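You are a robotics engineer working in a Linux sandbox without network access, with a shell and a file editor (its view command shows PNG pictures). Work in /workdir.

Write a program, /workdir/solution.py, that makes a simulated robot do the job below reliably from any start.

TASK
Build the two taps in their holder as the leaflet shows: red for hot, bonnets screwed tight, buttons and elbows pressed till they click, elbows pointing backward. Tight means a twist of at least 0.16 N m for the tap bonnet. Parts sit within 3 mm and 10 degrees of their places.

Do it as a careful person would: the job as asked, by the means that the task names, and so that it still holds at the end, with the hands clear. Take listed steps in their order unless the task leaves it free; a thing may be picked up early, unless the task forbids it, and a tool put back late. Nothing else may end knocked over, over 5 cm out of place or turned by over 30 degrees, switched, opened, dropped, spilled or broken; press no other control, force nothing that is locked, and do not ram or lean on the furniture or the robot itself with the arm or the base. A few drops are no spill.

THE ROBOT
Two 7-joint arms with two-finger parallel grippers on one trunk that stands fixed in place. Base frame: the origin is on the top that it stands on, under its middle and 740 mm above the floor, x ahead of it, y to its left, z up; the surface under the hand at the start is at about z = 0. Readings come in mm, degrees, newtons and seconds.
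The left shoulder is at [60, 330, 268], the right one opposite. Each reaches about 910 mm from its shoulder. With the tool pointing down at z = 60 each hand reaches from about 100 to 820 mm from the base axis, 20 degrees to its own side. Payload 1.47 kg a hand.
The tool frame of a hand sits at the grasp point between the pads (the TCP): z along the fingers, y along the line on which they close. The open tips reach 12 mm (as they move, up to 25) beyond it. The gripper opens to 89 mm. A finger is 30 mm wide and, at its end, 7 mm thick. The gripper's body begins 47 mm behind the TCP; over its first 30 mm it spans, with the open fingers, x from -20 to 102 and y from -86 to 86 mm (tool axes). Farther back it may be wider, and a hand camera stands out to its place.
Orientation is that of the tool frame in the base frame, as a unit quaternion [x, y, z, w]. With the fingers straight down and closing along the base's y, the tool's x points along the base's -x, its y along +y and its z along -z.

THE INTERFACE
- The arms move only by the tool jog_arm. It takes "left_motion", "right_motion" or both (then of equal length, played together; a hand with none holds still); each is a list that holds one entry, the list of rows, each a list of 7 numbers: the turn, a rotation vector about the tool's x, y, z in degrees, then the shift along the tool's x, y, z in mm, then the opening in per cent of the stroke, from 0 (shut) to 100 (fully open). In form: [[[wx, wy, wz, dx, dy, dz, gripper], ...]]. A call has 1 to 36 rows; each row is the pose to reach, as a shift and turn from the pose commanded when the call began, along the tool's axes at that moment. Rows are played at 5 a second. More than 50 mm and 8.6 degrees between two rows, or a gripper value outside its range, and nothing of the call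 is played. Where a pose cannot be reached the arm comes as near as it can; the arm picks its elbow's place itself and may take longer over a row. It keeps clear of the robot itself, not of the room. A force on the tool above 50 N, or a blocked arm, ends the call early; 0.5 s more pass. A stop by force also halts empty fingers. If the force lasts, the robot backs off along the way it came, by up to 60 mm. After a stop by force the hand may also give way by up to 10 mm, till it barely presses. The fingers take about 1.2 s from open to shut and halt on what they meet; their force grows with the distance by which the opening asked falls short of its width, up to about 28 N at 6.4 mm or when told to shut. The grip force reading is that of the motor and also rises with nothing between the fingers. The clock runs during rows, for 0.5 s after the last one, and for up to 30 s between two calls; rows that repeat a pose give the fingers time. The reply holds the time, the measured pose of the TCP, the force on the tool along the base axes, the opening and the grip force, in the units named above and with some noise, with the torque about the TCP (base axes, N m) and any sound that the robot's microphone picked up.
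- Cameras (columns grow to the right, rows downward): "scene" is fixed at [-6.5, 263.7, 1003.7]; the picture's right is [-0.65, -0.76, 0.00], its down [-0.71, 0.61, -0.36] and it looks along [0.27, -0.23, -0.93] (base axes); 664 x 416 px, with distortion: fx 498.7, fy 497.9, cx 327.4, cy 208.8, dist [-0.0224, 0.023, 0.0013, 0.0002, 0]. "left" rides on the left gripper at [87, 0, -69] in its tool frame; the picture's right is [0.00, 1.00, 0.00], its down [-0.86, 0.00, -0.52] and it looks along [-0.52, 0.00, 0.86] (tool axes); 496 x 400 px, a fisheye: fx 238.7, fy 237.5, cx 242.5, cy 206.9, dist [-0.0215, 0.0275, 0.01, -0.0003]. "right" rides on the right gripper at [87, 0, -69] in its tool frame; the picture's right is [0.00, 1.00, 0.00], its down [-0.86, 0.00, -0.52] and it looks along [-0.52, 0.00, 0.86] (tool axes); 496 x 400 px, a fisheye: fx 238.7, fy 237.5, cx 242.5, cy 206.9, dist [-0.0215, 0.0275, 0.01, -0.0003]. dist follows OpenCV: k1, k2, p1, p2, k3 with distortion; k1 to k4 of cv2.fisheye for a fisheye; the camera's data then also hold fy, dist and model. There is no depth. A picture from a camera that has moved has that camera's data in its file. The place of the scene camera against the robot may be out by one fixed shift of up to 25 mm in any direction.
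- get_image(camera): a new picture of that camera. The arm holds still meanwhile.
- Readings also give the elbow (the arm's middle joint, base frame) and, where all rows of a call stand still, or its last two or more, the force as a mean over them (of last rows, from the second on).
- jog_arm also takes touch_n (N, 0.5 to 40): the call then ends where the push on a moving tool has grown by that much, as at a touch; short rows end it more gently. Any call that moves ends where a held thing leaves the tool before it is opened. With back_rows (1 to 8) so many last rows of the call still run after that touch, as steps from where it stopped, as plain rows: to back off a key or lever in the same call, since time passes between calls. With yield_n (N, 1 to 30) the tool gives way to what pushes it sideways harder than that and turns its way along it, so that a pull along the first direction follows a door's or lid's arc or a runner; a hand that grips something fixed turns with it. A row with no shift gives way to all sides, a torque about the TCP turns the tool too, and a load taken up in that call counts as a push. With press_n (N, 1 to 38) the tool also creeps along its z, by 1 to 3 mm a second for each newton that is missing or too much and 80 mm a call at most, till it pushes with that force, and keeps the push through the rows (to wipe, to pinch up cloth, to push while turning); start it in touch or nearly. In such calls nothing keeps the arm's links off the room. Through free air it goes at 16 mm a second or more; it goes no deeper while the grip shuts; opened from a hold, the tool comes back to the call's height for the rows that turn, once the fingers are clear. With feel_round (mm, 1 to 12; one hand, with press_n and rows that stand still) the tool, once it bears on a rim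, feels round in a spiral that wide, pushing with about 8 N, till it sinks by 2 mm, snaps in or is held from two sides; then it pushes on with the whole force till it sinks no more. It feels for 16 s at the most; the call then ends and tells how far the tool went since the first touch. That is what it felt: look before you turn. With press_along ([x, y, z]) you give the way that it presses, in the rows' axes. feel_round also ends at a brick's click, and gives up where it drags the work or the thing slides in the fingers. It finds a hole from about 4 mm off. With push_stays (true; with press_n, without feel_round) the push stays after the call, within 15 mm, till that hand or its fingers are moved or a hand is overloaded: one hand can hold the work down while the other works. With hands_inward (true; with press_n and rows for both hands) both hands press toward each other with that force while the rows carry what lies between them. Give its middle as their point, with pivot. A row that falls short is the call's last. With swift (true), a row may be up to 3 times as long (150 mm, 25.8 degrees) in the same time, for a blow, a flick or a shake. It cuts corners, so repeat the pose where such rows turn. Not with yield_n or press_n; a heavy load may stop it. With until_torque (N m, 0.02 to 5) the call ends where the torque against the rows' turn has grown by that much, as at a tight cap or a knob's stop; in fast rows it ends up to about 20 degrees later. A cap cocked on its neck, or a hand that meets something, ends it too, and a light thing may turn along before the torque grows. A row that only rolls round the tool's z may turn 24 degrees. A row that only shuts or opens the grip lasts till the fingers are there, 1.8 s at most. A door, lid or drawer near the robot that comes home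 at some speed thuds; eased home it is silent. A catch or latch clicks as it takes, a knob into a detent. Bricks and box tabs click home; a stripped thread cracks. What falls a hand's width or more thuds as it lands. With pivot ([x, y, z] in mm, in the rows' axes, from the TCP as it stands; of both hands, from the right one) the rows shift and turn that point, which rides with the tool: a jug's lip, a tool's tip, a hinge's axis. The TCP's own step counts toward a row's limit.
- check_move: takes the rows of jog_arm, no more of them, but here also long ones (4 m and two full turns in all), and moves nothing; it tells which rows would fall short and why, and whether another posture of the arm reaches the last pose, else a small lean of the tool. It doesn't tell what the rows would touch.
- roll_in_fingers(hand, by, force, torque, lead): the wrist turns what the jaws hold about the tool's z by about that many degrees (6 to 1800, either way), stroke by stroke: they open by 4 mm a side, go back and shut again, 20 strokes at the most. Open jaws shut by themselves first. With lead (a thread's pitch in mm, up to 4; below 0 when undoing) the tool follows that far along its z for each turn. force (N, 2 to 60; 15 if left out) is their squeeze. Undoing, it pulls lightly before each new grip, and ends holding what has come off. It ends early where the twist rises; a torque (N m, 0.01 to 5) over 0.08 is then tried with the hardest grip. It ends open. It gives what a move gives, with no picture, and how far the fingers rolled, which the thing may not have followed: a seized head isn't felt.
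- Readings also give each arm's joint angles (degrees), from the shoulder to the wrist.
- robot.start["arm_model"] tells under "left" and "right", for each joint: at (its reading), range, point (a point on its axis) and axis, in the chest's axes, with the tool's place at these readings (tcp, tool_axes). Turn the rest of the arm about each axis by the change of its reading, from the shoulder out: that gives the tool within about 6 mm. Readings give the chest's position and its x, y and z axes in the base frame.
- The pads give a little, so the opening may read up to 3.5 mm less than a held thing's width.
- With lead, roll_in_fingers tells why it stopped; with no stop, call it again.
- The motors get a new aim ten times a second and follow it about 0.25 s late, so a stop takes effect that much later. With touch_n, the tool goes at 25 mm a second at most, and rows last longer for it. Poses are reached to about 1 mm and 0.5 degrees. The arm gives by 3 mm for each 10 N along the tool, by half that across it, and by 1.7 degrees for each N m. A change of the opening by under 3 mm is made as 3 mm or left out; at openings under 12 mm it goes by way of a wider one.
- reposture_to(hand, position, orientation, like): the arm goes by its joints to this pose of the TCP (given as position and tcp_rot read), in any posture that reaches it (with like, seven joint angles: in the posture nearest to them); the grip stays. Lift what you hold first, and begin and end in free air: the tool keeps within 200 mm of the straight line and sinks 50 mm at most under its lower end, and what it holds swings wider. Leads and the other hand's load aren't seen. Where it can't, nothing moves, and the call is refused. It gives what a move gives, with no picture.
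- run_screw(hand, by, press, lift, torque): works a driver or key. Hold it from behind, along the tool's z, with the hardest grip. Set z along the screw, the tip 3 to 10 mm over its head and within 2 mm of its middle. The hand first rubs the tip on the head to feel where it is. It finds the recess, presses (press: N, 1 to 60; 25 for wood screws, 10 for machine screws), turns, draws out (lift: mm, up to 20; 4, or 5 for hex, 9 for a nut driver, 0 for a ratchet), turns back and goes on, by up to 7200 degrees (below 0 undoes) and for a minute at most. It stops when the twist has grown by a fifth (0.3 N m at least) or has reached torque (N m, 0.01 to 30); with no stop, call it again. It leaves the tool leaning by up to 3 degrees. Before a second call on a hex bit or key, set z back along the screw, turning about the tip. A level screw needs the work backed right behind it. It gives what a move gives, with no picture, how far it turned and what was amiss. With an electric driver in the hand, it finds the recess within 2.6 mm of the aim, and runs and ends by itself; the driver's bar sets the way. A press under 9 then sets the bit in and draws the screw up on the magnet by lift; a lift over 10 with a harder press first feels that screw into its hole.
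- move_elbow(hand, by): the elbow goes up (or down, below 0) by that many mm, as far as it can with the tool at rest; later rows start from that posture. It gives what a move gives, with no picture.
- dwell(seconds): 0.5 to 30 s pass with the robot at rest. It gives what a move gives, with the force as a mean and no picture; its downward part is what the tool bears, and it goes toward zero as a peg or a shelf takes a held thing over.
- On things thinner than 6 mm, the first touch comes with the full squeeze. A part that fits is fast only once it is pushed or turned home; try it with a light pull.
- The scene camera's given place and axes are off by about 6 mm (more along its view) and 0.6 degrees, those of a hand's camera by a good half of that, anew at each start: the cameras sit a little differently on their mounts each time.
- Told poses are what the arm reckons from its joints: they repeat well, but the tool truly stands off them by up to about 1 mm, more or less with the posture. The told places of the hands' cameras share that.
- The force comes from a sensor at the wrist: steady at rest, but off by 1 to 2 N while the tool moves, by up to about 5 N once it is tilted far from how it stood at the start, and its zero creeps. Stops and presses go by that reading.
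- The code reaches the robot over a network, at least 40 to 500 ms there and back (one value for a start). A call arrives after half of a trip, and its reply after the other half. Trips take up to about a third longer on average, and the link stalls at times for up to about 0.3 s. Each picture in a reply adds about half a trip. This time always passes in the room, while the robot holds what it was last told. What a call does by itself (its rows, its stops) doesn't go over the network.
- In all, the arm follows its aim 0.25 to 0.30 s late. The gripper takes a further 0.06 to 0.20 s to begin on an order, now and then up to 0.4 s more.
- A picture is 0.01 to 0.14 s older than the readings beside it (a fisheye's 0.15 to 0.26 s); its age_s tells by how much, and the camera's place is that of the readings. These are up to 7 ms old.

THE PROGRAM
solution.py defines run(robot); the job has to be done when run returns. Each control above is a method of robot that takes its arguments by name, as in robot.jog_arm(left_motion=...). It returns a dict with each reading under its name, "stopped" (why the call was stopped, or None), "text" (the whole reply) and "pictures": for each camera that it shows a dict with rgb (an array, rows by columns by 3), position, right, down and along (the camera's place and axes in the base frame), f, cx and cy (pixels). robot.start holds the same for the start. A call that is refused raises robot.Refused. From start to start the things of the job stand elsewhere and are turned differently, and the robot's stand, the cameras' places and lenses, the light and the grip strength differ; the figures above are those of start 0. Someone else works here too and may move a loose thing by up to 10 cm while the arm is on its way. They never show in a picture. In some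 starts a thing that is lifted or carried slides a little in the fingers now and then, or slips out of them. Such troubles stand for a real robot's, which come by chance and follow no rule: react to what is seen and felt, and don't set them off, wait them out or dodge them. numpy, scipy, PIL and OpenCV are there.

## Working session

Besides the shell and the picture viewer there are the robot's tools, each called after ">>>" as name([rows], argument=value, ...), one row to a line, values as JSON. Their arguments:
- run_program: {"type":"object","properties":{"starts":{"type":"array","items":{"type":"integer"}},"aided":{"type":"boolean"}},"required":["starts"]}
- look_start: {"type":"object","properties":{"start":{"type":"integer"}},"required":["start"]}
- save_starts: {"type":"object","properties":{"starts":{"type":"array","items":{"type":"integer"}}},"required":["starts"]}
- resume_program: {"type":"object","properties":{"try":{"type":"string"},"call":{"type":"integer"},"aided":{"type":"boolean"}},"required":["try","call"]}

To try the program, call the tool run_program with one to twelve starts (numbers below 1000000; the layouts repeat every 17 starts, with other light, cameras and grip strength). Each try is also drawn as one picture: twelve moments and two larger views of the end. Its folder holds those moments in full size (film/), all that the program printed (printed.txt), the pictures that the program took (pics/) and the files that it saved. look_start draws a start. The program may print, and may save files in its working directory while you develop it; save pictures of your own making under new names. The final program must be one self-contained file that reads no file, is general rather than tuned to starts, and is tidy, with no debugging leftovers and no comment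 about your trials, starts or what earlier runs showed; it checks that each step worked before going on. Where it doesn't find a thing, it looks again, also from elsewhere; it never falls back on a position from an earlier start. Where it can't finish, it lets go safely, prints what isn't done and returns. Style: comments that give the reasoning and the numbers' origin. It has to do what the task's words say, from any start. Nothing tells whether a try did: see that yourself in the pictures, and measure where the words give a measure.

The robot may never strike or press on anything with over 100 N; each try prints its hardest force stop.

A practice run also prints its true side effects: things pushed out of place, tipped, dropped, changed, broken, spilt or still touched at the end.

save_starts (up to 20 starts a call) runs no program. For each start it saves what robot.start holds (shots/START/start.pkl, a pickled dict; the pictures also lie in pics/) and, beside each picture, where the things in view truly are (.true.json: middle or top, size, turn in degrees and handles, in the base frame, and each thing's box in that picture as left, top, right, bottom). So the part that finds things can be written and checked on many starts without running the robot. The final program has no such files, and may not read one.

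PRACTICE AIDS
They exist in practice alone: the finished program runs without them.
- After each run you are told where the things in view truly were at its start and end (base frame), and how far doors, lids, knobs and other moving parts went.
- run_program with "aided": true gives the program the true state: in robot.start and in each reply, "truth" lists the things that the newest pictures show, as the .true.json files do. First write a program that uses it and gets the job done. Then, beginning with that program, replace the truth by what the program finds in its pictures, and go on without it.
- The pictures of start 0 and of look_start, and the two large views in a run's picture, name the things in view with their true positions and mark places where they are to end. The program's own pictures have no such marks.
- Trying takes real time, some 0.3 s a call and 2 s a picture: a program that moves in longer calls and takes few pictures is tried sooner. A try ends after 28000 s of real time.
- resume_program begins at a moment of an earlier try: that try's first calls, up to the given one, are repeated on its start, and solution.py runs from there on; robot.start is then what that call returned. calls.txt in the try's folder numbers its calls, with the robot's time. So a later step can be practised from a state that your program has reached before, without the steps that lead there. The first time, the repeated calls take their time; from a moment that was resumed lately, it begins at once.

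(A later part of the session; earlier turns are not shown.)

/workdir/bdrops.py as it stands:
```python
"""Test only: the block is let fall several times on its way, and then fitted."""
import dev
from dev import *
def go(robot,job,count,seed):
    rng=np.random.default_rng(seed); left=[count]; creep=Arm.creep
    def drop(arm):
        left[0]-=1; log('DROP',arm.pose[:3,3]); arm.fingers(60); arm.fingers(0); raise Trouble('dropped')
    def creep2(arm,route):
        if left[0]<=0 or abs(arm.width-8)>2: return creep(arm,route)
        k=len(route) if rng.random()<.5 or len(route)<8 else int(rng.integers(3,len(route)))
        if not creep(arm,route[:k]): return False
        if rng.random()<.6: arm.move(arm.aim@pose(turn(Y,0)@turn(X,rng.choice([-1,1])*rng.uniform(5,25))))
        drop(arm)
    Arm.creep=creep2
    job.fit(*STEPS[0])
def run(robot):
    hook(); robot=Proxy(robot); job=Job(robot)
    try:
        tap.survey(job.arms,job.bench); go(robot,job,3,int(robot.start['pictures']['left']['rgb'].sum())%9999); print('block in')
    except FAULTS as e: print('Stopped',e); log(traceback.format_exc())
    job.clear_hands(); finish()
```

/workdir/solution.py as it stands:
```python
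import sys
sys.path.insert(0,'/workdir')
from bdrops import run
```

```bash
cd /workdir; cat src/70_survey.py; tail -22 runs/048_start361/log.txt | cut -c1-230; cat vw.py mp.py old.py | head -90
```

```text
# ---------------------------------------------------------------- looking round

def pictures_from(arm, poses, room, count=None):
    """Pictures from those of the poses that the arm can reach, up to a count."""
    shots = []
    for T in poses:
        if len(shots) != count and arm.postures(T[None], room)[1][0] > 0:
            with contextlib.suppress(NoWay):
                arm.travel(T, room, 0.0)
                shots.append(arm.look())
    return shots


def sweep(arm, room, wanted, turned=0):
    """Pictures from two arcs round the arm's foot, 210 mm up, where their y is wanted."""
    stations = [(bearing + turned, 390, 210, 90) for bearing in range(-52, 53, 13)]
    stations += [(bearing + turned, 270, 210, 270) for bearing in range(91, -72, -18)]
    return pictures_from(arm, [T for T in (arm.station(*station) for station in stations) if wanted(T[1, 3])], room)


def survey(arms, bench):
    """Finds the holder, learns on it how the cameras are mounted, and takes stock of the bench."""
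    room, shots, seen = bench.room(), [], []
    for arm in arms:
        arm.park(room)
    for turned in (0, 7):
        if not seen:
            shots += [shot for arm in arms for shot in sweep(arm, room, lambda y: abs(y) < 400, turned)]
            seen = [T for T in map(holder_in, shots) if T is not None]
    if not seen:
        raise Trouble("the holder was not found")
    holder = min(seen, key=lambda T: sum(np.linalg.norm(T[:3, 3] - other[:3, 3]) for other in seen))
    middle = placed(holder, np.array([-17, 0, 15.0]))
    for arm in arms[::-1]:
        # Views from all round and with some lean tell the mount from the holder's place; the last are spares.
        views = [(35, 0, 8), (35, 0, 30), (110, 20, 25), (110, 0, 8), (180, -20, 10), (180, 0, 30), (250, 0, 8), (325, 20, 25),
                 (325, 0, 8), (285, 0, 25), (250, 20, 25), (215, 0, 15), (145, 0, 25), (70, -15, 10), (70, 15, 25)]
        poses = [view_of(middle, heading(middle - arm.foot) + arm.sign * twist, lean, 175, off) for twist, lean, off in views]
        try:
            calibrate(arm, pictures_from(arm, poses, room, 9))
        except Trouble:
            calibrate(arm, pictures_from(arm, [shifted(T, 25 * Z) for T in poses[::-1]], room))
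        shots += sweep(arm, room, lambda y: abs(y) >= 400 and abs(y - holder[1, 3]) < 600)
        mine = [shot for shot in shots if shot.side == arm.side]
        arm.cast = np.median([shot.cast for shot in mine], 0)
        for shot in mine:
            shot.mount(arm.mount)
            shot.cast = arm.cast
    bench.holder = between(arms[0].holder, arms[1].holder, 0.5)
    bench.chart(shots)


def look_round(arm, bench, point, distance, count, R):
    """Pictures of a point from above and from round about, with the hand turned as nearly like R as may be."""
    room, shots = bench.room(), []
    hand = np.r_[finger_points(0), hand_points(0)]
    facing = heading(R[:, 1]) - 90
    for slant, bearing in ((22, 90), (0, 0), (22, -90), (27, 180), (25, 135), (25, -135), (24, 0), (24, 45), (24, -45)):
        way = turn(Z, facing + bearing) @ turn(Y, slant) @ Z
        if len(shots) == count or room.headroom(point + np.arange(60, distance, 5)[:, None] * way, 5) < 0:
            continue
        options = [(yaw, lean, far) for yaw in range(-180, 180, 20) for lean in (0, -20, 20) for far in (0, 40, 90)]
        poses = np.array([pose(tool_axes(facing + yaw, lean), point + (distance + far) * way) @ pose(p=-CAMERA)
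                          for yaw, lean, far in options])
        # The point has to lie well inside the picture, and short of the fingers.
        sight, cloud = -way @ poses[:, :3, :3], placed(poses, hand)
        good = (np.abs(np.degrees(np.arctan2(-sight[:, 0], sight[:, 2])) - 13) < 16) & (np.abs(sight[:, 1]) < 0.6)
        good &= (room.headroom(cloud, 14) > 10) & (cloud[..., 2].min(1) > room.loose_top + 10)
        if good.any():
            poses, cost = poses[good], (np.abs(options) / (60, 25, 35)).sum(1)[good]
            merit = arm.postures(poses, room)[1]
            best = np.argsort(np.where(merit > 0, cost - 2 * merit, np.inf))[:2]
            shots += pictures_from(arm, poses[best], room, 1)
    return shots


def nearest_arm(arms, point):
    return min(arms, key=lambda arm: np.linalg.norm(point - arm.foot))


def inspect(arm, bench, part, R):
    """The part as close pictures show it, or None if it is not there; what lies round it is taken down anew."""
    shots = look_round(arm, bench, part.middle, 190 if part.kind == "block" else 160, 4, R)
    if len(shots) < 2:
        raise Trouble(f"the {arm.side} camera gets no view of it")
    known = part in bench.loose
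    bench.forget(part)
    before = bench.loose
    bench.scan(shots, part.middle, np.full(2, 130 if part.kind == "block" else 90), close=True)
    for seen in bench.candidates(part.kind, part.colour):
        if np.linalg.norm(seen.middle - part.middle) < 25 and seen in bench.loose and seen not in before:
            bench.forget(seen)
            bench.loose.append(settle(seen, shots))
            return bench.loose[-1]
    if known:
        bench.missed.append((part.kind, part.middle))
    return None


def search(arms, bench, point):
    """Looks round a point from higher up; with no point, over the whole bench."""
    if point is None:
        # Each sweep is made from other places than the one before. A dropped part may roll right to the bench's rim.
        bench.sweeps += 1
        room, (x, y) = bench.room(), bench.holder[:2, 3]
        shots = [shot for arm in arms for shot in sweep(arm, room, lambda there: abs(there - y) < 650, 5 * bench.sweeps % 13)]
        bench.scan(shots, np.array([x + 45, y, 0]), np.array([420, 580]), close=False)
    else:
        arm, point = nearest_arm(arms, point), point * (1, 1, 0)
        R, shots = tool_axes(heading(point - arm.foot) + 90 * arm.sign), []
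        for axes in (R, turn(Z, 180 * arm.sign) @ R):
            shots += look_round(arm, bench, point, 260, 3, axes)
        bench.scan(shots, point, np.full(2, 200), close=False)


def find(kind, colour, seat, arms, bench):
    """A loose part of a kind as the arm that is to take it has just seen it, and the plan for it."""
    sought, farther = [], [None] + [arm.foot * (-0.5, 0.5, 0) for arm in arms]
    while True:
        for _ in range(8):
            parts = bench.candidates(kind, colour)
            if not parts:
                break
            part, looked = parts[0], []
            best = plan(part, seat, arms, bench)
            arm = best.arm or nearest_arm(arms, part.middle)
            # Each arm reckons places a little differently, so the one that takes the part has to have seen it.
            while part is not None and arm not in looked:
                R = best.grip.pick[:3, :3] if best.arm else tool_axes(heading(part.middle - arm.foot) + 90 * arm.sign)
                part = inspect(arm, bench, part, R)
                looked.append(arm)
                if part is not None:
                    best = plan(part, seat, arms, bench, R)
                    arm = best.arm or arm
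            if part is not None:
                bench.tried.append(part.middle)
                if best.arm is None:
                    for arm in arms:
                        arm.barred = []
                    raise Trouble("no way was found to take it to its place")
                return part, best
        # Each place from which one has gone is searched once, then the whole bench, then the nooks beside the mast.
        places = [place for lost, place in bench.missed if lost == kind and all(np.linalg.norm(place - other) > 40 for other in sought)]
        if not places and not farther:
            raise Trouble("it was not found")
        sought += places[-1:]
        bench.missed = [(lost, place) for lost, place in bench.missed if not any(place is other for other in sought)]
        search(arms, bench, places[-1] if places else farther.pop(0))
  94 cal right 9 [-0.6  0.8 -5.9  0.2 -0.1  0.   0.3] [248.4  80.   -0.1]
 138 cal left 9 [-1.4  0.8 -2.2 -0.1  0.6 -0.4 -0.2] [248.7  80.    0.1]
 166 found ['blocw', 'bonnw', 'bonnw', 'buttb', 'buttr', 'elbob', 'elbor', 'plunb', 'plunr', 'sealo', 'sealo', 'spris', 'washb', 'washb'] [0.72, 0.33, 0.27]
 166 ==== 0 block white t203 cpu69
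 181  inspect right block [ 203.1 -234.    34.5] score 0.75 moved [-0.2 -0.1 -0.5] true-est [-0.  -0.3  0.5] tilt 0/0
 189  picked right lean -30 w 4.5 width 7.9 grip at [ 0.9  0.  19.7]
 198 DROP [248.5  70.8 107.3]
 202 TROUBLE in travel dropped
 203  let go at [ 9.2 -0.3 56.7] F [0.4 1.2 0. ] w 0.0
 219  look block block [0.1 0.2 9.9] [-0.2 -0.1 -0.1] part [0.1 0.2 9.9] rot [-0.2 -0.1 -0.1] score 0.34 true-est [11.  -8.2  0.2] tilt 0/0 stem 
 222 END t333 cpu78
from tap import *
import pickle,glob,sys
def ld(f):
    s=pickle.load(open(f,'rb')); s.rgb=s.rgb.astype(np.float32); s.gauge(); return s
def vcrop(s,c,half,n=300,up=None):
    c=np.asarray(c,float); a=unit(c-s.eye)
    if up is None: up=-s.axes[:,1]
    r=unit(np.cross(a,up)); d=np.cross(a,r)
    g=np.linspace(-half,half,n); P=c+g[None,:,None]*r+g[:,None,None]*d
    return s.sample(s.project(P),how=cv2.INTER_CUBIC)
def sheet(ims,cols,fn='v/a.png',gain=1.):
    h,w=ims[0].shape[:2]; ims=list(ims)+[np.zeros_like(ims[0])]*(-len(ims)%cols)
    cv2.imwrite(fn,np.clip(np.vstack([np.hstack(ims[i:i+cols]) for i in range(0,len(ims),cols)])[...,::-1]*gain,0,255).astype(np.uint8))
def label(im,t):
    im=np.ascontiguousarray(im); cv2.putText(im,t,(3,14),0,0.45,(255,255,0),1); return im
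if __name__=='__main__':
    fs=[f for a in sys.argv[2:] for f in sorted(glob.glob(a))]
    ims=[label(vcrop(s:=ld(f),placed(s.tool,np.array([0,0,30.])),float(sys.argv[1])),f.split('/')[-1][:-4]) for f in fs]
    sheet(ims,4,gain=1.4)
from dev import *
from vw import *
def mapim(room,c,half,n=400,top=150):
    h=room.grown[1]; i,j=int(c[0]-Room.CORNER[0]),int(c[1]-Room.CORNER[1])
    h=np.pad(h,300)[i+300-half:i+300+half,j+300-half:j+300+half][::-1,::-1]
    im=cv2.applyColorMap(np.clip(np.sqrt(h/top)*255,0,255).astype(np.uint8),cv2.COLORMAP_TURBO)[...,::-1]
    return cv2.resize(im,(n,n),interpolation=cv2.INTER_NEAREST).astype(np.float32)
def near(S,c,k,half,n=400):
    S=sorted([s for s in S if s.sees(np.array([c]))[0]],key=lambda s:np.linalg.norm(s.eye-c))[:k]
    return [label(vcrop(s,c,half,n,up=X),f'{s.n} {s.eye.round()}') for s in S]
from tap import *
import pickle,vw
def old(f):
    m=pickle.load(open('mount2.pkl','rb')); out=[]
    for name,side,pic,p,R,*_ in pickle.load(open(f,'rb')):
        class A: pass
        A.side=side; A.pose=pose(R,p); A.width=88.8; A.mount=np.r_[m[side][:6],0]
        s=Shot(pic,A); s.name=name; out.append(s)
    return out
def draw(s,parts,c,half,n=220,gain=1.5):
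    c=np.asarray(c,float); im=np.ascontiguousarray(vw.vcrop(s,c,half,n))*gain
    a=unit(c-s.eye); r=unit(np.cross(a,-s.axes[:,1])); d=np.cross(a,r); D=np.linalg.norm(c-s.eye)
    for q in parts:
        e=q.edges(placed(np.linalg.inv(q.T),s.eye)); P=placed(q.T,e[:,0])-s.eye; P=P*(D/(P@a))[:,None]
        for u,v in zip(P@r,P@d): cv2.circle(im,(int(round((u+half)/(2*half)*(n-1))),int(round((v+half)/(2*half)*(n-1)))),1,(0,255,0),-1)
    return im
```

```bash
cd /workdir; cp solution_039.py solution.py; grep -h "look block" runs/0{37,40,44,48}_*/log.txt | sed 's/.*score //' | awk '{print $1}' | sort | tr '\n' ' '; echo; grep -v ELBOW runs/048_start364/log.txt | sed -n '4,45p' | cut -c1-200
```

```text
0.17 0.17 0.20 0.20 0.21 0.22 0.22 0.22 0.22 0.28 0.34 0.64 0.66 0.66 0.67 0.67 0.67 0.67 0.67 0.68 0.68 0.69 0.70 0.70 0.70 0.70 0.71 0.71 0.71 0.71 0.72 0.72 0.72 0.72 0.72 0.73 0.73 0.73 0.73 0.73 0.73 0.74 0.75 0.75 0.76 0.77 
 166 ==== 0 block white t237 cpu54
 182  inspect right block [ 377.  -117.5   34.5] score 0.71 moved [ 0.1  0.  -0.6] true-est [-0.3 -0.2  0.6] tilt 0/0
 190  picked right lean 0 w 5.0 width 8.1 grip at [ 0.   0.  18.8]
 192 DROP [356.3 -82.  112.7]
 196 TROUBLE in travel dropped
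 197  let go at [  58.  -112.1   60.7] F [-0.3  0.5 -0.1] w 0.0
 220  search [355.8 -82.2  60.3] [('washer', array([374., 225.,  15.])), ('washer', array([374., 284.,  15.])), ('button', array([179., 174.,   7.])), ('plunger', array([504., 373.,  13.])), ('button'
 236  inspect right block [346.8 -90.8  39.3] score 0.47 moved [-0.7 -1.3 -4.4] true-est [0.4 2.1 4.6] tilt 7/0
 244  picked right lean 0 w 5.0 width 8.1 grip at [-0.2  0.  19.3]
 247    * jog_arm stopped in row 2 (right hand): the held thing left the tool; the comma  [0.1, -0.2, -0.1]
 247 TROUBLE in move it slipped out of the fingers
 248  let go at [ 44.2 -88.5  59.4] F [0.1 0.2 0. ] w 0.0
 271  search [342.  -58.6  59.1] [('washer', array([374., 225.,  15.])), ('washer', array([374., 284.,  15.])), ('button', array([179., 174.,   7.])), ('plunger', array([504., 373.,  13.])), ('button'
 289  inspect left block [471.1 -23.9  16.8] score 0.54 moved [-0.1  0.8  0.5] true-est [-0.1 -0.5  3.1] tilt 172/175
 298  picked left lean 40 w 3.9 width 18.0 grip at [34.1 42.  45.8]
 312    * jog_arm stopped in row 8 (left hand): the force on the tool changed by as much  [0.2, 0.5, 1.8]
 313  let go at [-102.9 -185.4   20.5] F [0.6 0.3 0.7] w 18.0
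 316  put down [ 195.2 -155.    18.3]
 321 REFUSED reposture_to it found no way there; nothing moved
 321    repost failed right [-43. -35.  -1. 131.  -1.  84. -89.] [ 26. -93.  50. 172.  51.  98.  80.]
 323 REFUSED reposture_to it found no way there; nothing moved
 323    repost failed right [ -4. -76.  24. 153.  26. 102.  -2.] [ 26. -93.  50. 172.  51.  98.  80.]
 325 REFUSED reposture_to it found no way there; nothing moved
 325    repost failed right [ 20. -85.  46. 171.  46.  92.  66.] [ 26. -93.  50. 172.  51.  98.  80.]
 325 TROUBLE in travel the right arm finds no way to [  92. -156.  135.]
 339  inspect right block [ 160.  -150.    28.1] score 0.54 moved [ 5.8 -2.3 -0.7] true-est [-0.1  0.1  0.1] tilt 90/91
 349  picked right lean 60 w 3.4 width 18.0 grip at [-49.9 -41.8  39.2]
 362  let go at [-150.7 -178.4    0.7] F [ 0.5  0.  -0.9] w 18.0
 365  put down [ 147.6 -148.4    0.1]
 381  inspect right block [ 160.  -150.    34.8] score 0.74 moved [ 0.6 -0.2 -1. ] true-est [-0.   0.4  0.7] tilt 0/0
 389  picked right lean -20 w 4.7 width 8.1 grip at [-0.1  0.  19.3]
 395 DROP [296.8  37.3 113.9]
 399 TROUBLE in travel dropped
 400  let go at [ 4.6  0.8 62.2] F [-0.2  0.5 -0.3] w 0.0
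 416  look block block [ 0.  0. 10.] [0. 0. 0.] part [0.2 0.  9.9] rot [ 0.1 -0.2  0.5] score 0.28 true-est [10.6 -9.1  9.4] tilt 19/0 stem 
 416  NOT SEATED
 436  search [310.9  30.   44.2] [('washer', array([374., 284.,  15.])), ('plunger', array([504., 373.,  13.])), ('button', array([248., 357.,  13.])), ('plunger', array([344., 414.,  13.])), ('elbow'
 551  search None [('seal', array([ 284., -110.,    6.])), ('seal', array([438., 118.,   6.])), ('washer', array([374., 224.,  15.])), ('washer', array([374., 284.,  15.])), ('button', array([178., 17
 565  inspect left block [327.5  22.1  56.8] GONE
 586  search [-30.  165.1   0. ] [('seal', array([ 284., -110.,    6.])), ('seal', array([438., 118.,   6.])), ('washer', array([374., 224.,  15.])), ('washer', array([374., 284.,  15.])), ('button', 
 608  search [ -30.1 -164.9    0. ] [('seal', array([ 284., -110.,    6.])), ('seal', array([438., 118.,   6.])), ('washer', array([374., 224.,  15.])), ('washer', array([374., 284.,  15.])), ('button
 608 TROUBLE in find it was not found
```

```bash
cd /workdir; grep -v ELBOW runs/048_start360/log.txt | sed -n '4,70p' | cut -c1-170; cat tb2.py
```

```text
 166 ==== 0 block white t188 cpu56
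 181  inspect left block [ 201.1 -111.3   34.5] score 0.75 moved [-0.2  0.1 -1.6] true-est [ 0.2 -0.3  1.6] tilt 0/0
 189  picked left lean 0 w 5.0 width 8.2 grip at [ 0.2  0.  19.3]
 193 DROP [297.7  30.2 112.6]
 197 TROUBLE in travel dropped
 198  let go at [ 0.3 -0.9 60.9] F [-0.2  0.  -0.6] w 0.0
 214  look block block [ 0.  0. 10.] [0. 0. 0.] part [ 0.1 -0.1  9.8] rot [-0.2 -0.1 -0.1] score 0.22 true-est [ 27.9 -16.6  -3.3] tilt 7/0 stem 
 214  NOT SEATED
 233  search [310.1  30.6  43.4] [('seal', array([161., 312.,   6.])), ('washer', array([375., 286.,  15.])), ('plunger', array([431., 329.,  19.])), ('elbow', array([ 47
 248  inspect left block [345.7  23.7  34.5] score 0.47 moved [-0.4  0.   1.2] true-est [-0.2 -0.7  3.8] tilt 7/0
 256  picked left lean 0 w 5.0 width 8.2 grip at [ 0.   0.  19.3]
 259 DROP [333.1  35.3 110.3]
 263 TROUBLE in travel dropped
 264  let go at [30.6 12.4 60.1] F [ 0.1 -0.3 -0.7] w 0.0
 287  search [328.2  43.   58.6] [('seal', array([161., 312.,   6.])), ('washer', array([375., 286.,  15.])), ('plunger', array([431., 329.,  19.])), ('elbow', array([ 47
 303  inspect right block [306.4  50.6  46.7] score 0.71 moved [-1.1 -0.2  0.7] true-est [0.8 0.5 0.8] tilt 18/18
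 311  picked right lean 0 w 5.0 width 8.2 grip at [-0.1  0.  18.9]
 314 DROP [282.6  42.7 113.6]
 318 TROUBLE in travel dropped
 319  let go at [-20.9  13.2  61.9] F [ 0.  -0.2  0.1] w 0.0
 343  search [275.8  43.6  61.3] [('seal', array([161., 312.,   6.])), ('washer', array([375., 286.,  15.])), ('plunger', array([431., 329.,  19.])), ('elbow', array([ 47
 358  inspect left block [268.   41.2  42.7] GONE
 473  search None [('seal', array([161., 312.,   6.])), ('seal', array([427.,  48.,   6.])), ('washer', array([375., 226.,  15.])), ('washer', array([375., 286.,  15.])),
 491  inspect left block [265.2  43.9  44. ] GONE
 512  search [-30.  165.1   0. ] [('seal', array([427.,  48.,   6.])), ('washer', array([375., 226.,  15.])), ('washer', array([375., 286.,  15.])), ('button', array([369
 534  search [ -30.2 -164.9    0. ] [('seal', array([427.,  48.,   6.])), ('washer', array([375., 226.,  15.])), ('washer', array([375., 286.,  15.])), ('button', array([
 534 TROUBLE in find it was not found
 554  search [265.2  43.9  44. ] [('washer', array([375., 286.,  15.])), ('plunger', array([431., 329.,  19.])), ('elbow', array([ 473., -270.,   10.])), ('elbow', array(
 569  inspect left block [265.8  43.1  44.3] GONE
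 683  search None [('seal', array([162., 314.,   6.])), ('seal', array([425.,  47.,   6.])), ('washer', array([376., 226.,  15.])), ('washer', array([375., 286.,  15.])),
 698  inspect left block [264.3  43.1  54.6] GONE
 719  search [-30.  165.1   0. ] [('seal', array([425.,  47.,   6.])), ('washer', array([376., 226.,  15.])), ('washer', array([375., 286.,  15.])), ('button', array([369
 741  search [ -30.2 -164.9    0. ] [('seal', array([425.,  47.,   6.])), ('washer', array([376., 226.,  15.])), ('washer', array([375., 286.,  15.])), ('button', array([
 741 TROUBLE in find it was not found
 761  search [264.3  43.1  54.6] [('washer', array([375., 286.,  15.])), ('plunger', array([431., 329.,  19.])), ('elbow', array([ 473., -270.,   10.])), ('elbow', array(
 776  inspect left block [267.9  42.8  44.4] GONE
 891  search None [('seal', array([161., 313.,   6.])), ('seal', array([427.,  48.,   6.])), ('washer', array([375., 286.,  15.])), ('washer', array([375., 226.,  15.])),
 906  inspect left block [263.6  43.1  54.1] score 0.41 moved [  1.3  -0.3 -11.8] true-est [ 3.6 -1.1  8.6] tilt 21/6
 914  picked left lean 5 w 5.0 width 8.5 grip at [-0.4  0.  21.8]
 920  in hand False w 8.2 lean 0 true-est [ 4.3 -0.3 -8.2] tilt 11/0
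 922    * jog_arm stopped in row 5 (left hand): the force on the tool changed by as much  [-0.4, -0.8, 0.0]
 925    * jog_arm stopped in row 4 (left hand): the force on the tool changed by as much  [-0.6, -0.3, -0.4]
 928    * jog_arm stopped in row 3 (left hand): the force on the tool changed by as much  [0.0, -0.5, -1.1]
 931    * jog_arm stopped in row 5 (left hand): the force on the tool changed by as much  [-0.6, -1.2, -0.4]
 934    * jog_arm stopped in row 5 (left hand): the force on the tool changed by as much  [-0.4, -0.6, 0.3]
 937    * jog_arm stopped in row 4 (left hand): the force on the tool changed by as much  [-0.7, -0.6, -0.8]
 940    * jog_arm stopped in row 4 (left hand): the force on the tool changed by as much  [-0.3, -0.4, -0.7]
 943    * jog_arm stopped in row 4 (left hand): the force on the tool changed by as much  [-0.7, -0.6, -0.7]
 946    * jog_arm stopped in row 4 (left hand): the force on the tool changed by as much  [-0.3, -0.7, -0.4]
 949    * jog_arm stopped in row 5 (left hand): the force on the tool changed by as much  [-0.4, -0.4, -0.3]
 952    * jog_arm stopped in row 5 (left hand): the force on the tool changed by as much  [-0.1, -0.8, -0.2]
 955    * jog_arm stopped in row 4 (left hand): the force on the tool changed by as much  [-0.4, -0.2, -0.1]
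 958    * jog_arm stopped in row 4 (left hand): the force on the tool changed by as much  [-0.6, -0.3, -0.3]
 961    * jog_arm stopped in row 4 (left hand): the force on the tool changed by as much  [-0.6, -1.1, -0.5]
 964    * jog_arm stopped in row 4 (left hand): the force on the tool changed by as much  [0.1, -0.7, -0.5]
 967    * jog_arm stopped in row 4 (left hand): the force on the tool changed by as much  [-0.4, -0.5, -0.6]
 970    * jog_arm stopped in row 3 (left hand): the force on the tool changed by as much  [0.0, -0.4, -0.7]
 973    * jog_arm stopped in row 4 (left hand): the force on the tool changed by as much  [-0.4, -0.3, -0.2]
 976    * jog_arm stopped in row 5 (left hand): the force on the tool changed by as much  [-0.5, -0.4, -0.9]
 977 TROUBLE in insert the block does not go in
 983    * jog_arm stopped in row 8 (left hand): the force on the tool changed by as much  [-0.8, -0.2, -0.2]
 984  let go at [-34.4  23.8  13. ] F [-0.8 -0.2 -1.8] w 8.2
 987  put down [263.3  54.5   7.4]
1004  inspect left block [264.9  42.9  42.4] score 0.40 moved [-2.6  3.7 11.6] true-est [ 4.2 -2.  -2.7] tilt 21/3
1012  picked left lean -2 w 5.0 width 9.2 grip at [ 0.3  0.  20. ]
1018  in hand False w 8.5 lean 0 true-est [-5.  -0.5  4.6] tilt 14/1
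1019    * jog_arm stopped in row 2 (left hand): the force on the tool changed by as much  [-0.6, -0.4, -1.4]
from mp import *
import time,sys
for s,a,b,c in((346,215,236,(297,-70,0)),(345,196,219,(428,-230,0)),(353,198,221,(158,-144,0)),(353,222,331,(200,-200,0)),(345,220,335,(428,-230,0)),(346,168,186,(297,-270,0)),(353,1,166,(300,100,0))):
    S=shots(f'runs/044_start{s}',a,b); c=np.array(c,float); t=time.time()
    grid=np.stack(np.meshgrid(*[np.arange(a-200,a+200,2.) for a in c[:2]],[0],indexing='ij'),-1)[:,:,0]
    r=block_in(S,grid,(0,10,20)); print(s,round(time.time()-t),r and (r.middle,round(float(r.score),2),r.T[2,:3].round(2).tolist()))
```

```bash
cd /workdir; cat src/20_camera.py | sed -n '1,196p'
```

```text
# ---------------------------------------------------------------- pictures

CAMERA = np.array([87.0, 0.0, -69.0])   # the hand camera in the tool frame

# The range of hues (degrees) and the least saturation of each strong colour.
HUES = {"red": (-25, 11, 0.36), "orange": (11, 31, 0.42), "brass": (31, 62, 0.42), "blue": (195, 245, 0.42)}
# The mix of red, green and blue that drops from each colour to anything grey, black or white.
DROPS = {"red": (1, -0.6, -0.4), "orange": (1, -0.2, -0.8), "brass": (0.6, 0.4, -1), "blue": (-0.8, -0.2, 1)}
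BRIGHT = np.ones(3) / 3
WHOLE = np.s_[:, :]


class Shot:
    """One picture of a hand camera, with the pose of the tool that took it."""

    def __init__(self, picture, arm):
        self.rgb = picture["rgb"].astype(np.float32)
        self.side, self.tool, self.width = arm.side, arm.pose.copy(), arm.width
        axes = np.array([picture["right"], picture["down"], picture["along"]]).T
        self.told = np.array(picture["position"], float), Rotation.from_matrix(axes).as_matrix()
        self.focal = np.array([picture["f"], picture["fy"]])
        self.middle = np.array([picture["cx"], picture["cy"]])
        self.lens = np.r_[1.0, picture["dist"]][::-1]
        self.mount(arm.mount)
        self.gauge()
        if arm.cast is not None:
            self.cast = arm.cast

    def gauge(self):
        """Bare bench, smooth and nearly grey, fills most of a picture: it shows the colour cast and the grain."""
        bench = np.s_[:220, 60:-60]
        seen = self.rgb[bench][::4, ::4].reshape(-1, 3) + 1
        self.cast = np.clip(np.median(seen / seen.mean(1, keepdims=True), 0), 0.88, 1.12).astype(np.float32)
        self.grain = float(np.median(np.sum(self.slopes(bench) ** 2, 2))) + 1e-6

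    def mount(self, error):
        """Correct the told camera by a shift (mm), a turn (degrees) and a zoom (per cent)."""
        eye, axes = self.told
        self.eye = eye + axes @ error[:3]
        self.axes = axes @ turn(error[3:6], 1)
        self.scale = self.focal * (1 + error[6] / 100)

    def project(self, points):
        q = (points - self.eye) @ self.axes
        r = np.hypot(q[..., 0], q[..., 1]) + 1e-12
        angle = np.arctan2(r, q[..., 2])
        return q[..., :2] * (angle * np.polyval(self.lens, angle ** 2) / r)[..., None] * self.scale + self.middle

    def rays(self, pixels):
        q = (np.asarray(pixels, float) - self.middle) / self.scale
        r = np.linalg.norm(q, axis=-1, keepdims=True) + 1e-12
        angle = r
        for _ in range(6):
            angle = r / np.polyval(self.lens, angle ** 2)
        return np.concatenate([q / r * np.sin(angle), np.cos(angle)], -1) @ self.axes.T

    def at_height(self, pixels, z):
        ray = self.rays(pixels)
        return self.eye + ray * ((z - self.eye[2]) / np.minimum(ray[..., 2:], -1e-3))

    def holds(self, pixels):
        """Whether pixels lie in the picture and in the fisheye's circle."""
        rows, columns = self.rgb.shape[:2]
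        inside = (pixels > 3).all(-1) & (pixels < (columns - 4, rows - 4)).all(-1)
        return inside & (np.linalg.norm(pixels - self.middle, axis=-1) < 1.1 * self.focal[0])

    def sees(self, points):
        """Whether points lie in the picture and are not hidden by the hand itself."""
        seen = self.holds(self.project(points))
        inward = np.linalg.inv(self.tool)
        eye = placed(inward, self.eye)
        ray = np.moveaxis(placed(inward, points) - eye + 1e-9, -1, 0)
        for corners in (*finger_boxes(self.width), *link_boxes(self.width)):
            a, b = ([(corner[k] - eye[k]) / ray[k] for k in range(3)] for corner in corners)
            seen &= np.minimum(a, b).max(0) > np.minimum(np.maximum(a, b).min(0), 0.99)
        return seen

    def trace(self, edges):
        """For edge points in the base frame: their pixels, and the ways along and out of the edge there."""
        uv, along, out = (self.project(edges[:, 0] + nudge) for nudge in (0, 0.1 * edges[:, 1], 0.1 * edges[:, 2]))
        along = unit(along - uv)
        normal = along[:, ::-1] * (1, -1)
        return uv, along, normal * np.sign(np.sum(normal * (out - uv), 1))[:, None]

    def sample(self, pixels, image=None, how=cv2.INTER_LINEAR):
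        # OpenCV takes no more than 32767 rows at once.
        return np.concatenate([cv2.remap(self.rgb if image is None else image, uv[..., 0], uv[..., 1], how, borderMode=cv2.BORDER_REPLICATE)
                               for uv in np.array_split(pixels.astype(np.float32), len(pixels) // 30000 + 1)])

    def light(self, window=WHOLE):
        """The logarithm of the brightness, in which an edge is as strong in shadow as in light."""
        return np.log(self.rgb[window].mean(2) + 25)

    def slopes(self, window=WHOLE):
        return np.dstack(np.gradient(cv2.GaussianBlur(self.light(window), (0, 0), 0.8))[::-1])

    def texture(self, blur, window=WHOLE):
        """The squared slopes round each pixel: two numbers for their direction, at twice its angle, and their sum."""
        u, v = np.moveaxis(self.slopes(window), 2, 0)
        return cv2.GaussianBlur(np.dstack([u * u - v * v, 2 * u * v, u * u + v * v]), (0, 0), blur)

    def spots(self, blur, window=WHOLE):
        """How much slope there is in all directions at once, as small round things have and straight edges have not."""
        texture = self.texture(blur, window)
        return np.log1p((texture[..., 2] - np.hypot(texture[..., 0], texture[..., 1])) / (2 * self.grain))

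    def tints(self, colours, window=WHOLE):
        """From 0 to 1, how surely each pixel has each of the colours, whatever the light on it."""
        smooth = cv2.GaussianBlur(self.rgb[window], (0, 0), 0.7) / self.cast
        hue, saturation, value = np.moveaxis(cv2.cvtColor(smooth, cv2.COLOR_RGB2HSV), 2, 0)
        strength = saturation * value / (value + 8)
        return np.dstack([((hue - low) % 360 < high - low) * np.clip((strength - least) / 0.2 + 0.5, 0, 1)
                          for low, high, least in map(HUES.get, colours)])

    def blobs(self, colour):
        """The outlines of the patches of one of the strong colours."""
        mask = (self.tints([colour])[..., 0] > 0.5).astype(np.uint8)
        outlines = cv2.findContours(mask, cv2.RETR_EXTERNAL, cv2.CHAIN_APPROX_NONE)[0]
        return [outline[:, 0].astype(float) for outline in outlines if len(outline) > 12]


# ---------------------------------------------------------------- fitting shapes to edges
#
# An edge point is four vectors: its place, the edge's direction, the way out of the shape, and the
# mix of red, green and blue that drops along that way (all zero: any change counts).

def ring(middle, radius, drop, count=48):
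    angle = np.arange(count)[:, None] * 2 * np.pi / count
    out = X * np.cos(angle) + Y * np.sin(angle)
    return np.stack([middle + radius * out, np.cross(Z, out), out, np.tile(drop, (count, 1))], 1)


def line(a, b, out, drop, count):
    share = (np.arange(count)[:, None] + 1) / (count + 1)
    return np.stack([a + (b - a) * share, *(np.tile(v, (count, 1)) for v in (unit(b - a), out, drop))], 1)


def carried(T, edges):
    """The places and directions of edge points in the frame above T, which may be one frame for each."""
    edges = edges[:, :3] @ np.swapaxes(T[..., :3, :3], -1, -2)
    edges[:, 0] += T[..., :3, 3]
    return edges


def find_edges(shot, T, edges, reach):
    """Searches across each edge; gives the pixel found, the way out in the picture and a trust from 0 to 1."""
    uv, along, normal = shot.trace(carried(T, edges))
    offsets = np.arange(-reach - 2, reach + 2.01, 0.25)
    track = uv[:, None] + normal[:, None] * offsets[:, None]
    profile = np.mean([shot.sample(track + along[:, None] * k, how=cv2.INTER_CUBIC) for k in (-1, 0, 1)], 0)
    slope = -4 * ndimage.gaussian_filter1d(profile, 2, axis=1, order=1)
    drop = edges[:, 3]
    slope = np.where(drop.any(1)[:, None], np.sum(slope * drop[:, None], 2), np.abs(slope).mean(2))
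    peaks = (slope >= np.roll(slope, 1, 1)) & (slope >= np.roll(slope, -1, 1)) & (np.abs(offsets) <= reach)
    score = np.where(peaks, slope * (1 - 0.5 * (offsets / reach) ** 2), 0)
    row, best = np.arange(len(edges)), np.clip(score.argmax(1), 1, len(offsets) - 2)
    a, b, c = (slope[row, best + k] for k in (-1, 0, 1))
    offset = np.clip(offsets[best] + 0.125 * (a - c) / np.minimum(a - 2 * b + c, -1e-6), -reach, reach)
    # The grain gives slopes of about 2 grey levels a pixel; 8 is an edge for sure.
    return uv + normal * offset[:, None], normal, np.clip(score[row, best] / 8, 0, 1) ** 2


def adjust(place, edges, spread, shots, reaches):
    """Robust least squares of a shape's edges in several pictures.

    place(x, shot) is the shape's pose for the unknowns x, which are 0 give or take spread;
    edges(eye) lists its edge points as seen from eye. Gives x and the share of edges that agree.
    """
    x, stiffness = np.zeros(len(spread)), 1 / np.square(spread)
    for reach in reaches:
        seen = []
        for shot in shots:
            T = place(x, shot)
            points = edges(placed(np.linalg.inv(T), shot.eye))
            points = points[shot.sees(placed(T, points[:, 0]))]
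            if len(points):
                seen.append((shot, points[:, 0], *find_edges(shot, T, points, reach)))
        if not seen:
            return x, 0.0

        def misses(x):
            parts = []
            for shot, points, found, normal, _ in seen:
                points = placed(place(x, shot), points)
                parts.append(np.sum((shot.project(points) - found) * normal, 1))
            return np.concatenate(parts)

        trust, miss = np.concatenate([entry[-1] for entry in seen]), misses(x)
        J = np.array([(misses(x + 0.01 * e) - miss) / 0.01 for e in np.eye(len(x))]).T
        step = np.zeros(len(x))
        for k in range(8):
            weight = trust / (1 + ((miss + J @ step) / max(0.4, reach * 0.6 ** k)) ** 2)
            step = -np.linalg.solve(J.T @ (J * weight[:, None]) + np.diag(stiffness), J.T @ (weight * miss) + stiffness * x)
        x = x + step
    return x, float(np.mean((np.abs(misses(x)) < 1) & (trust > 0.25)))
```

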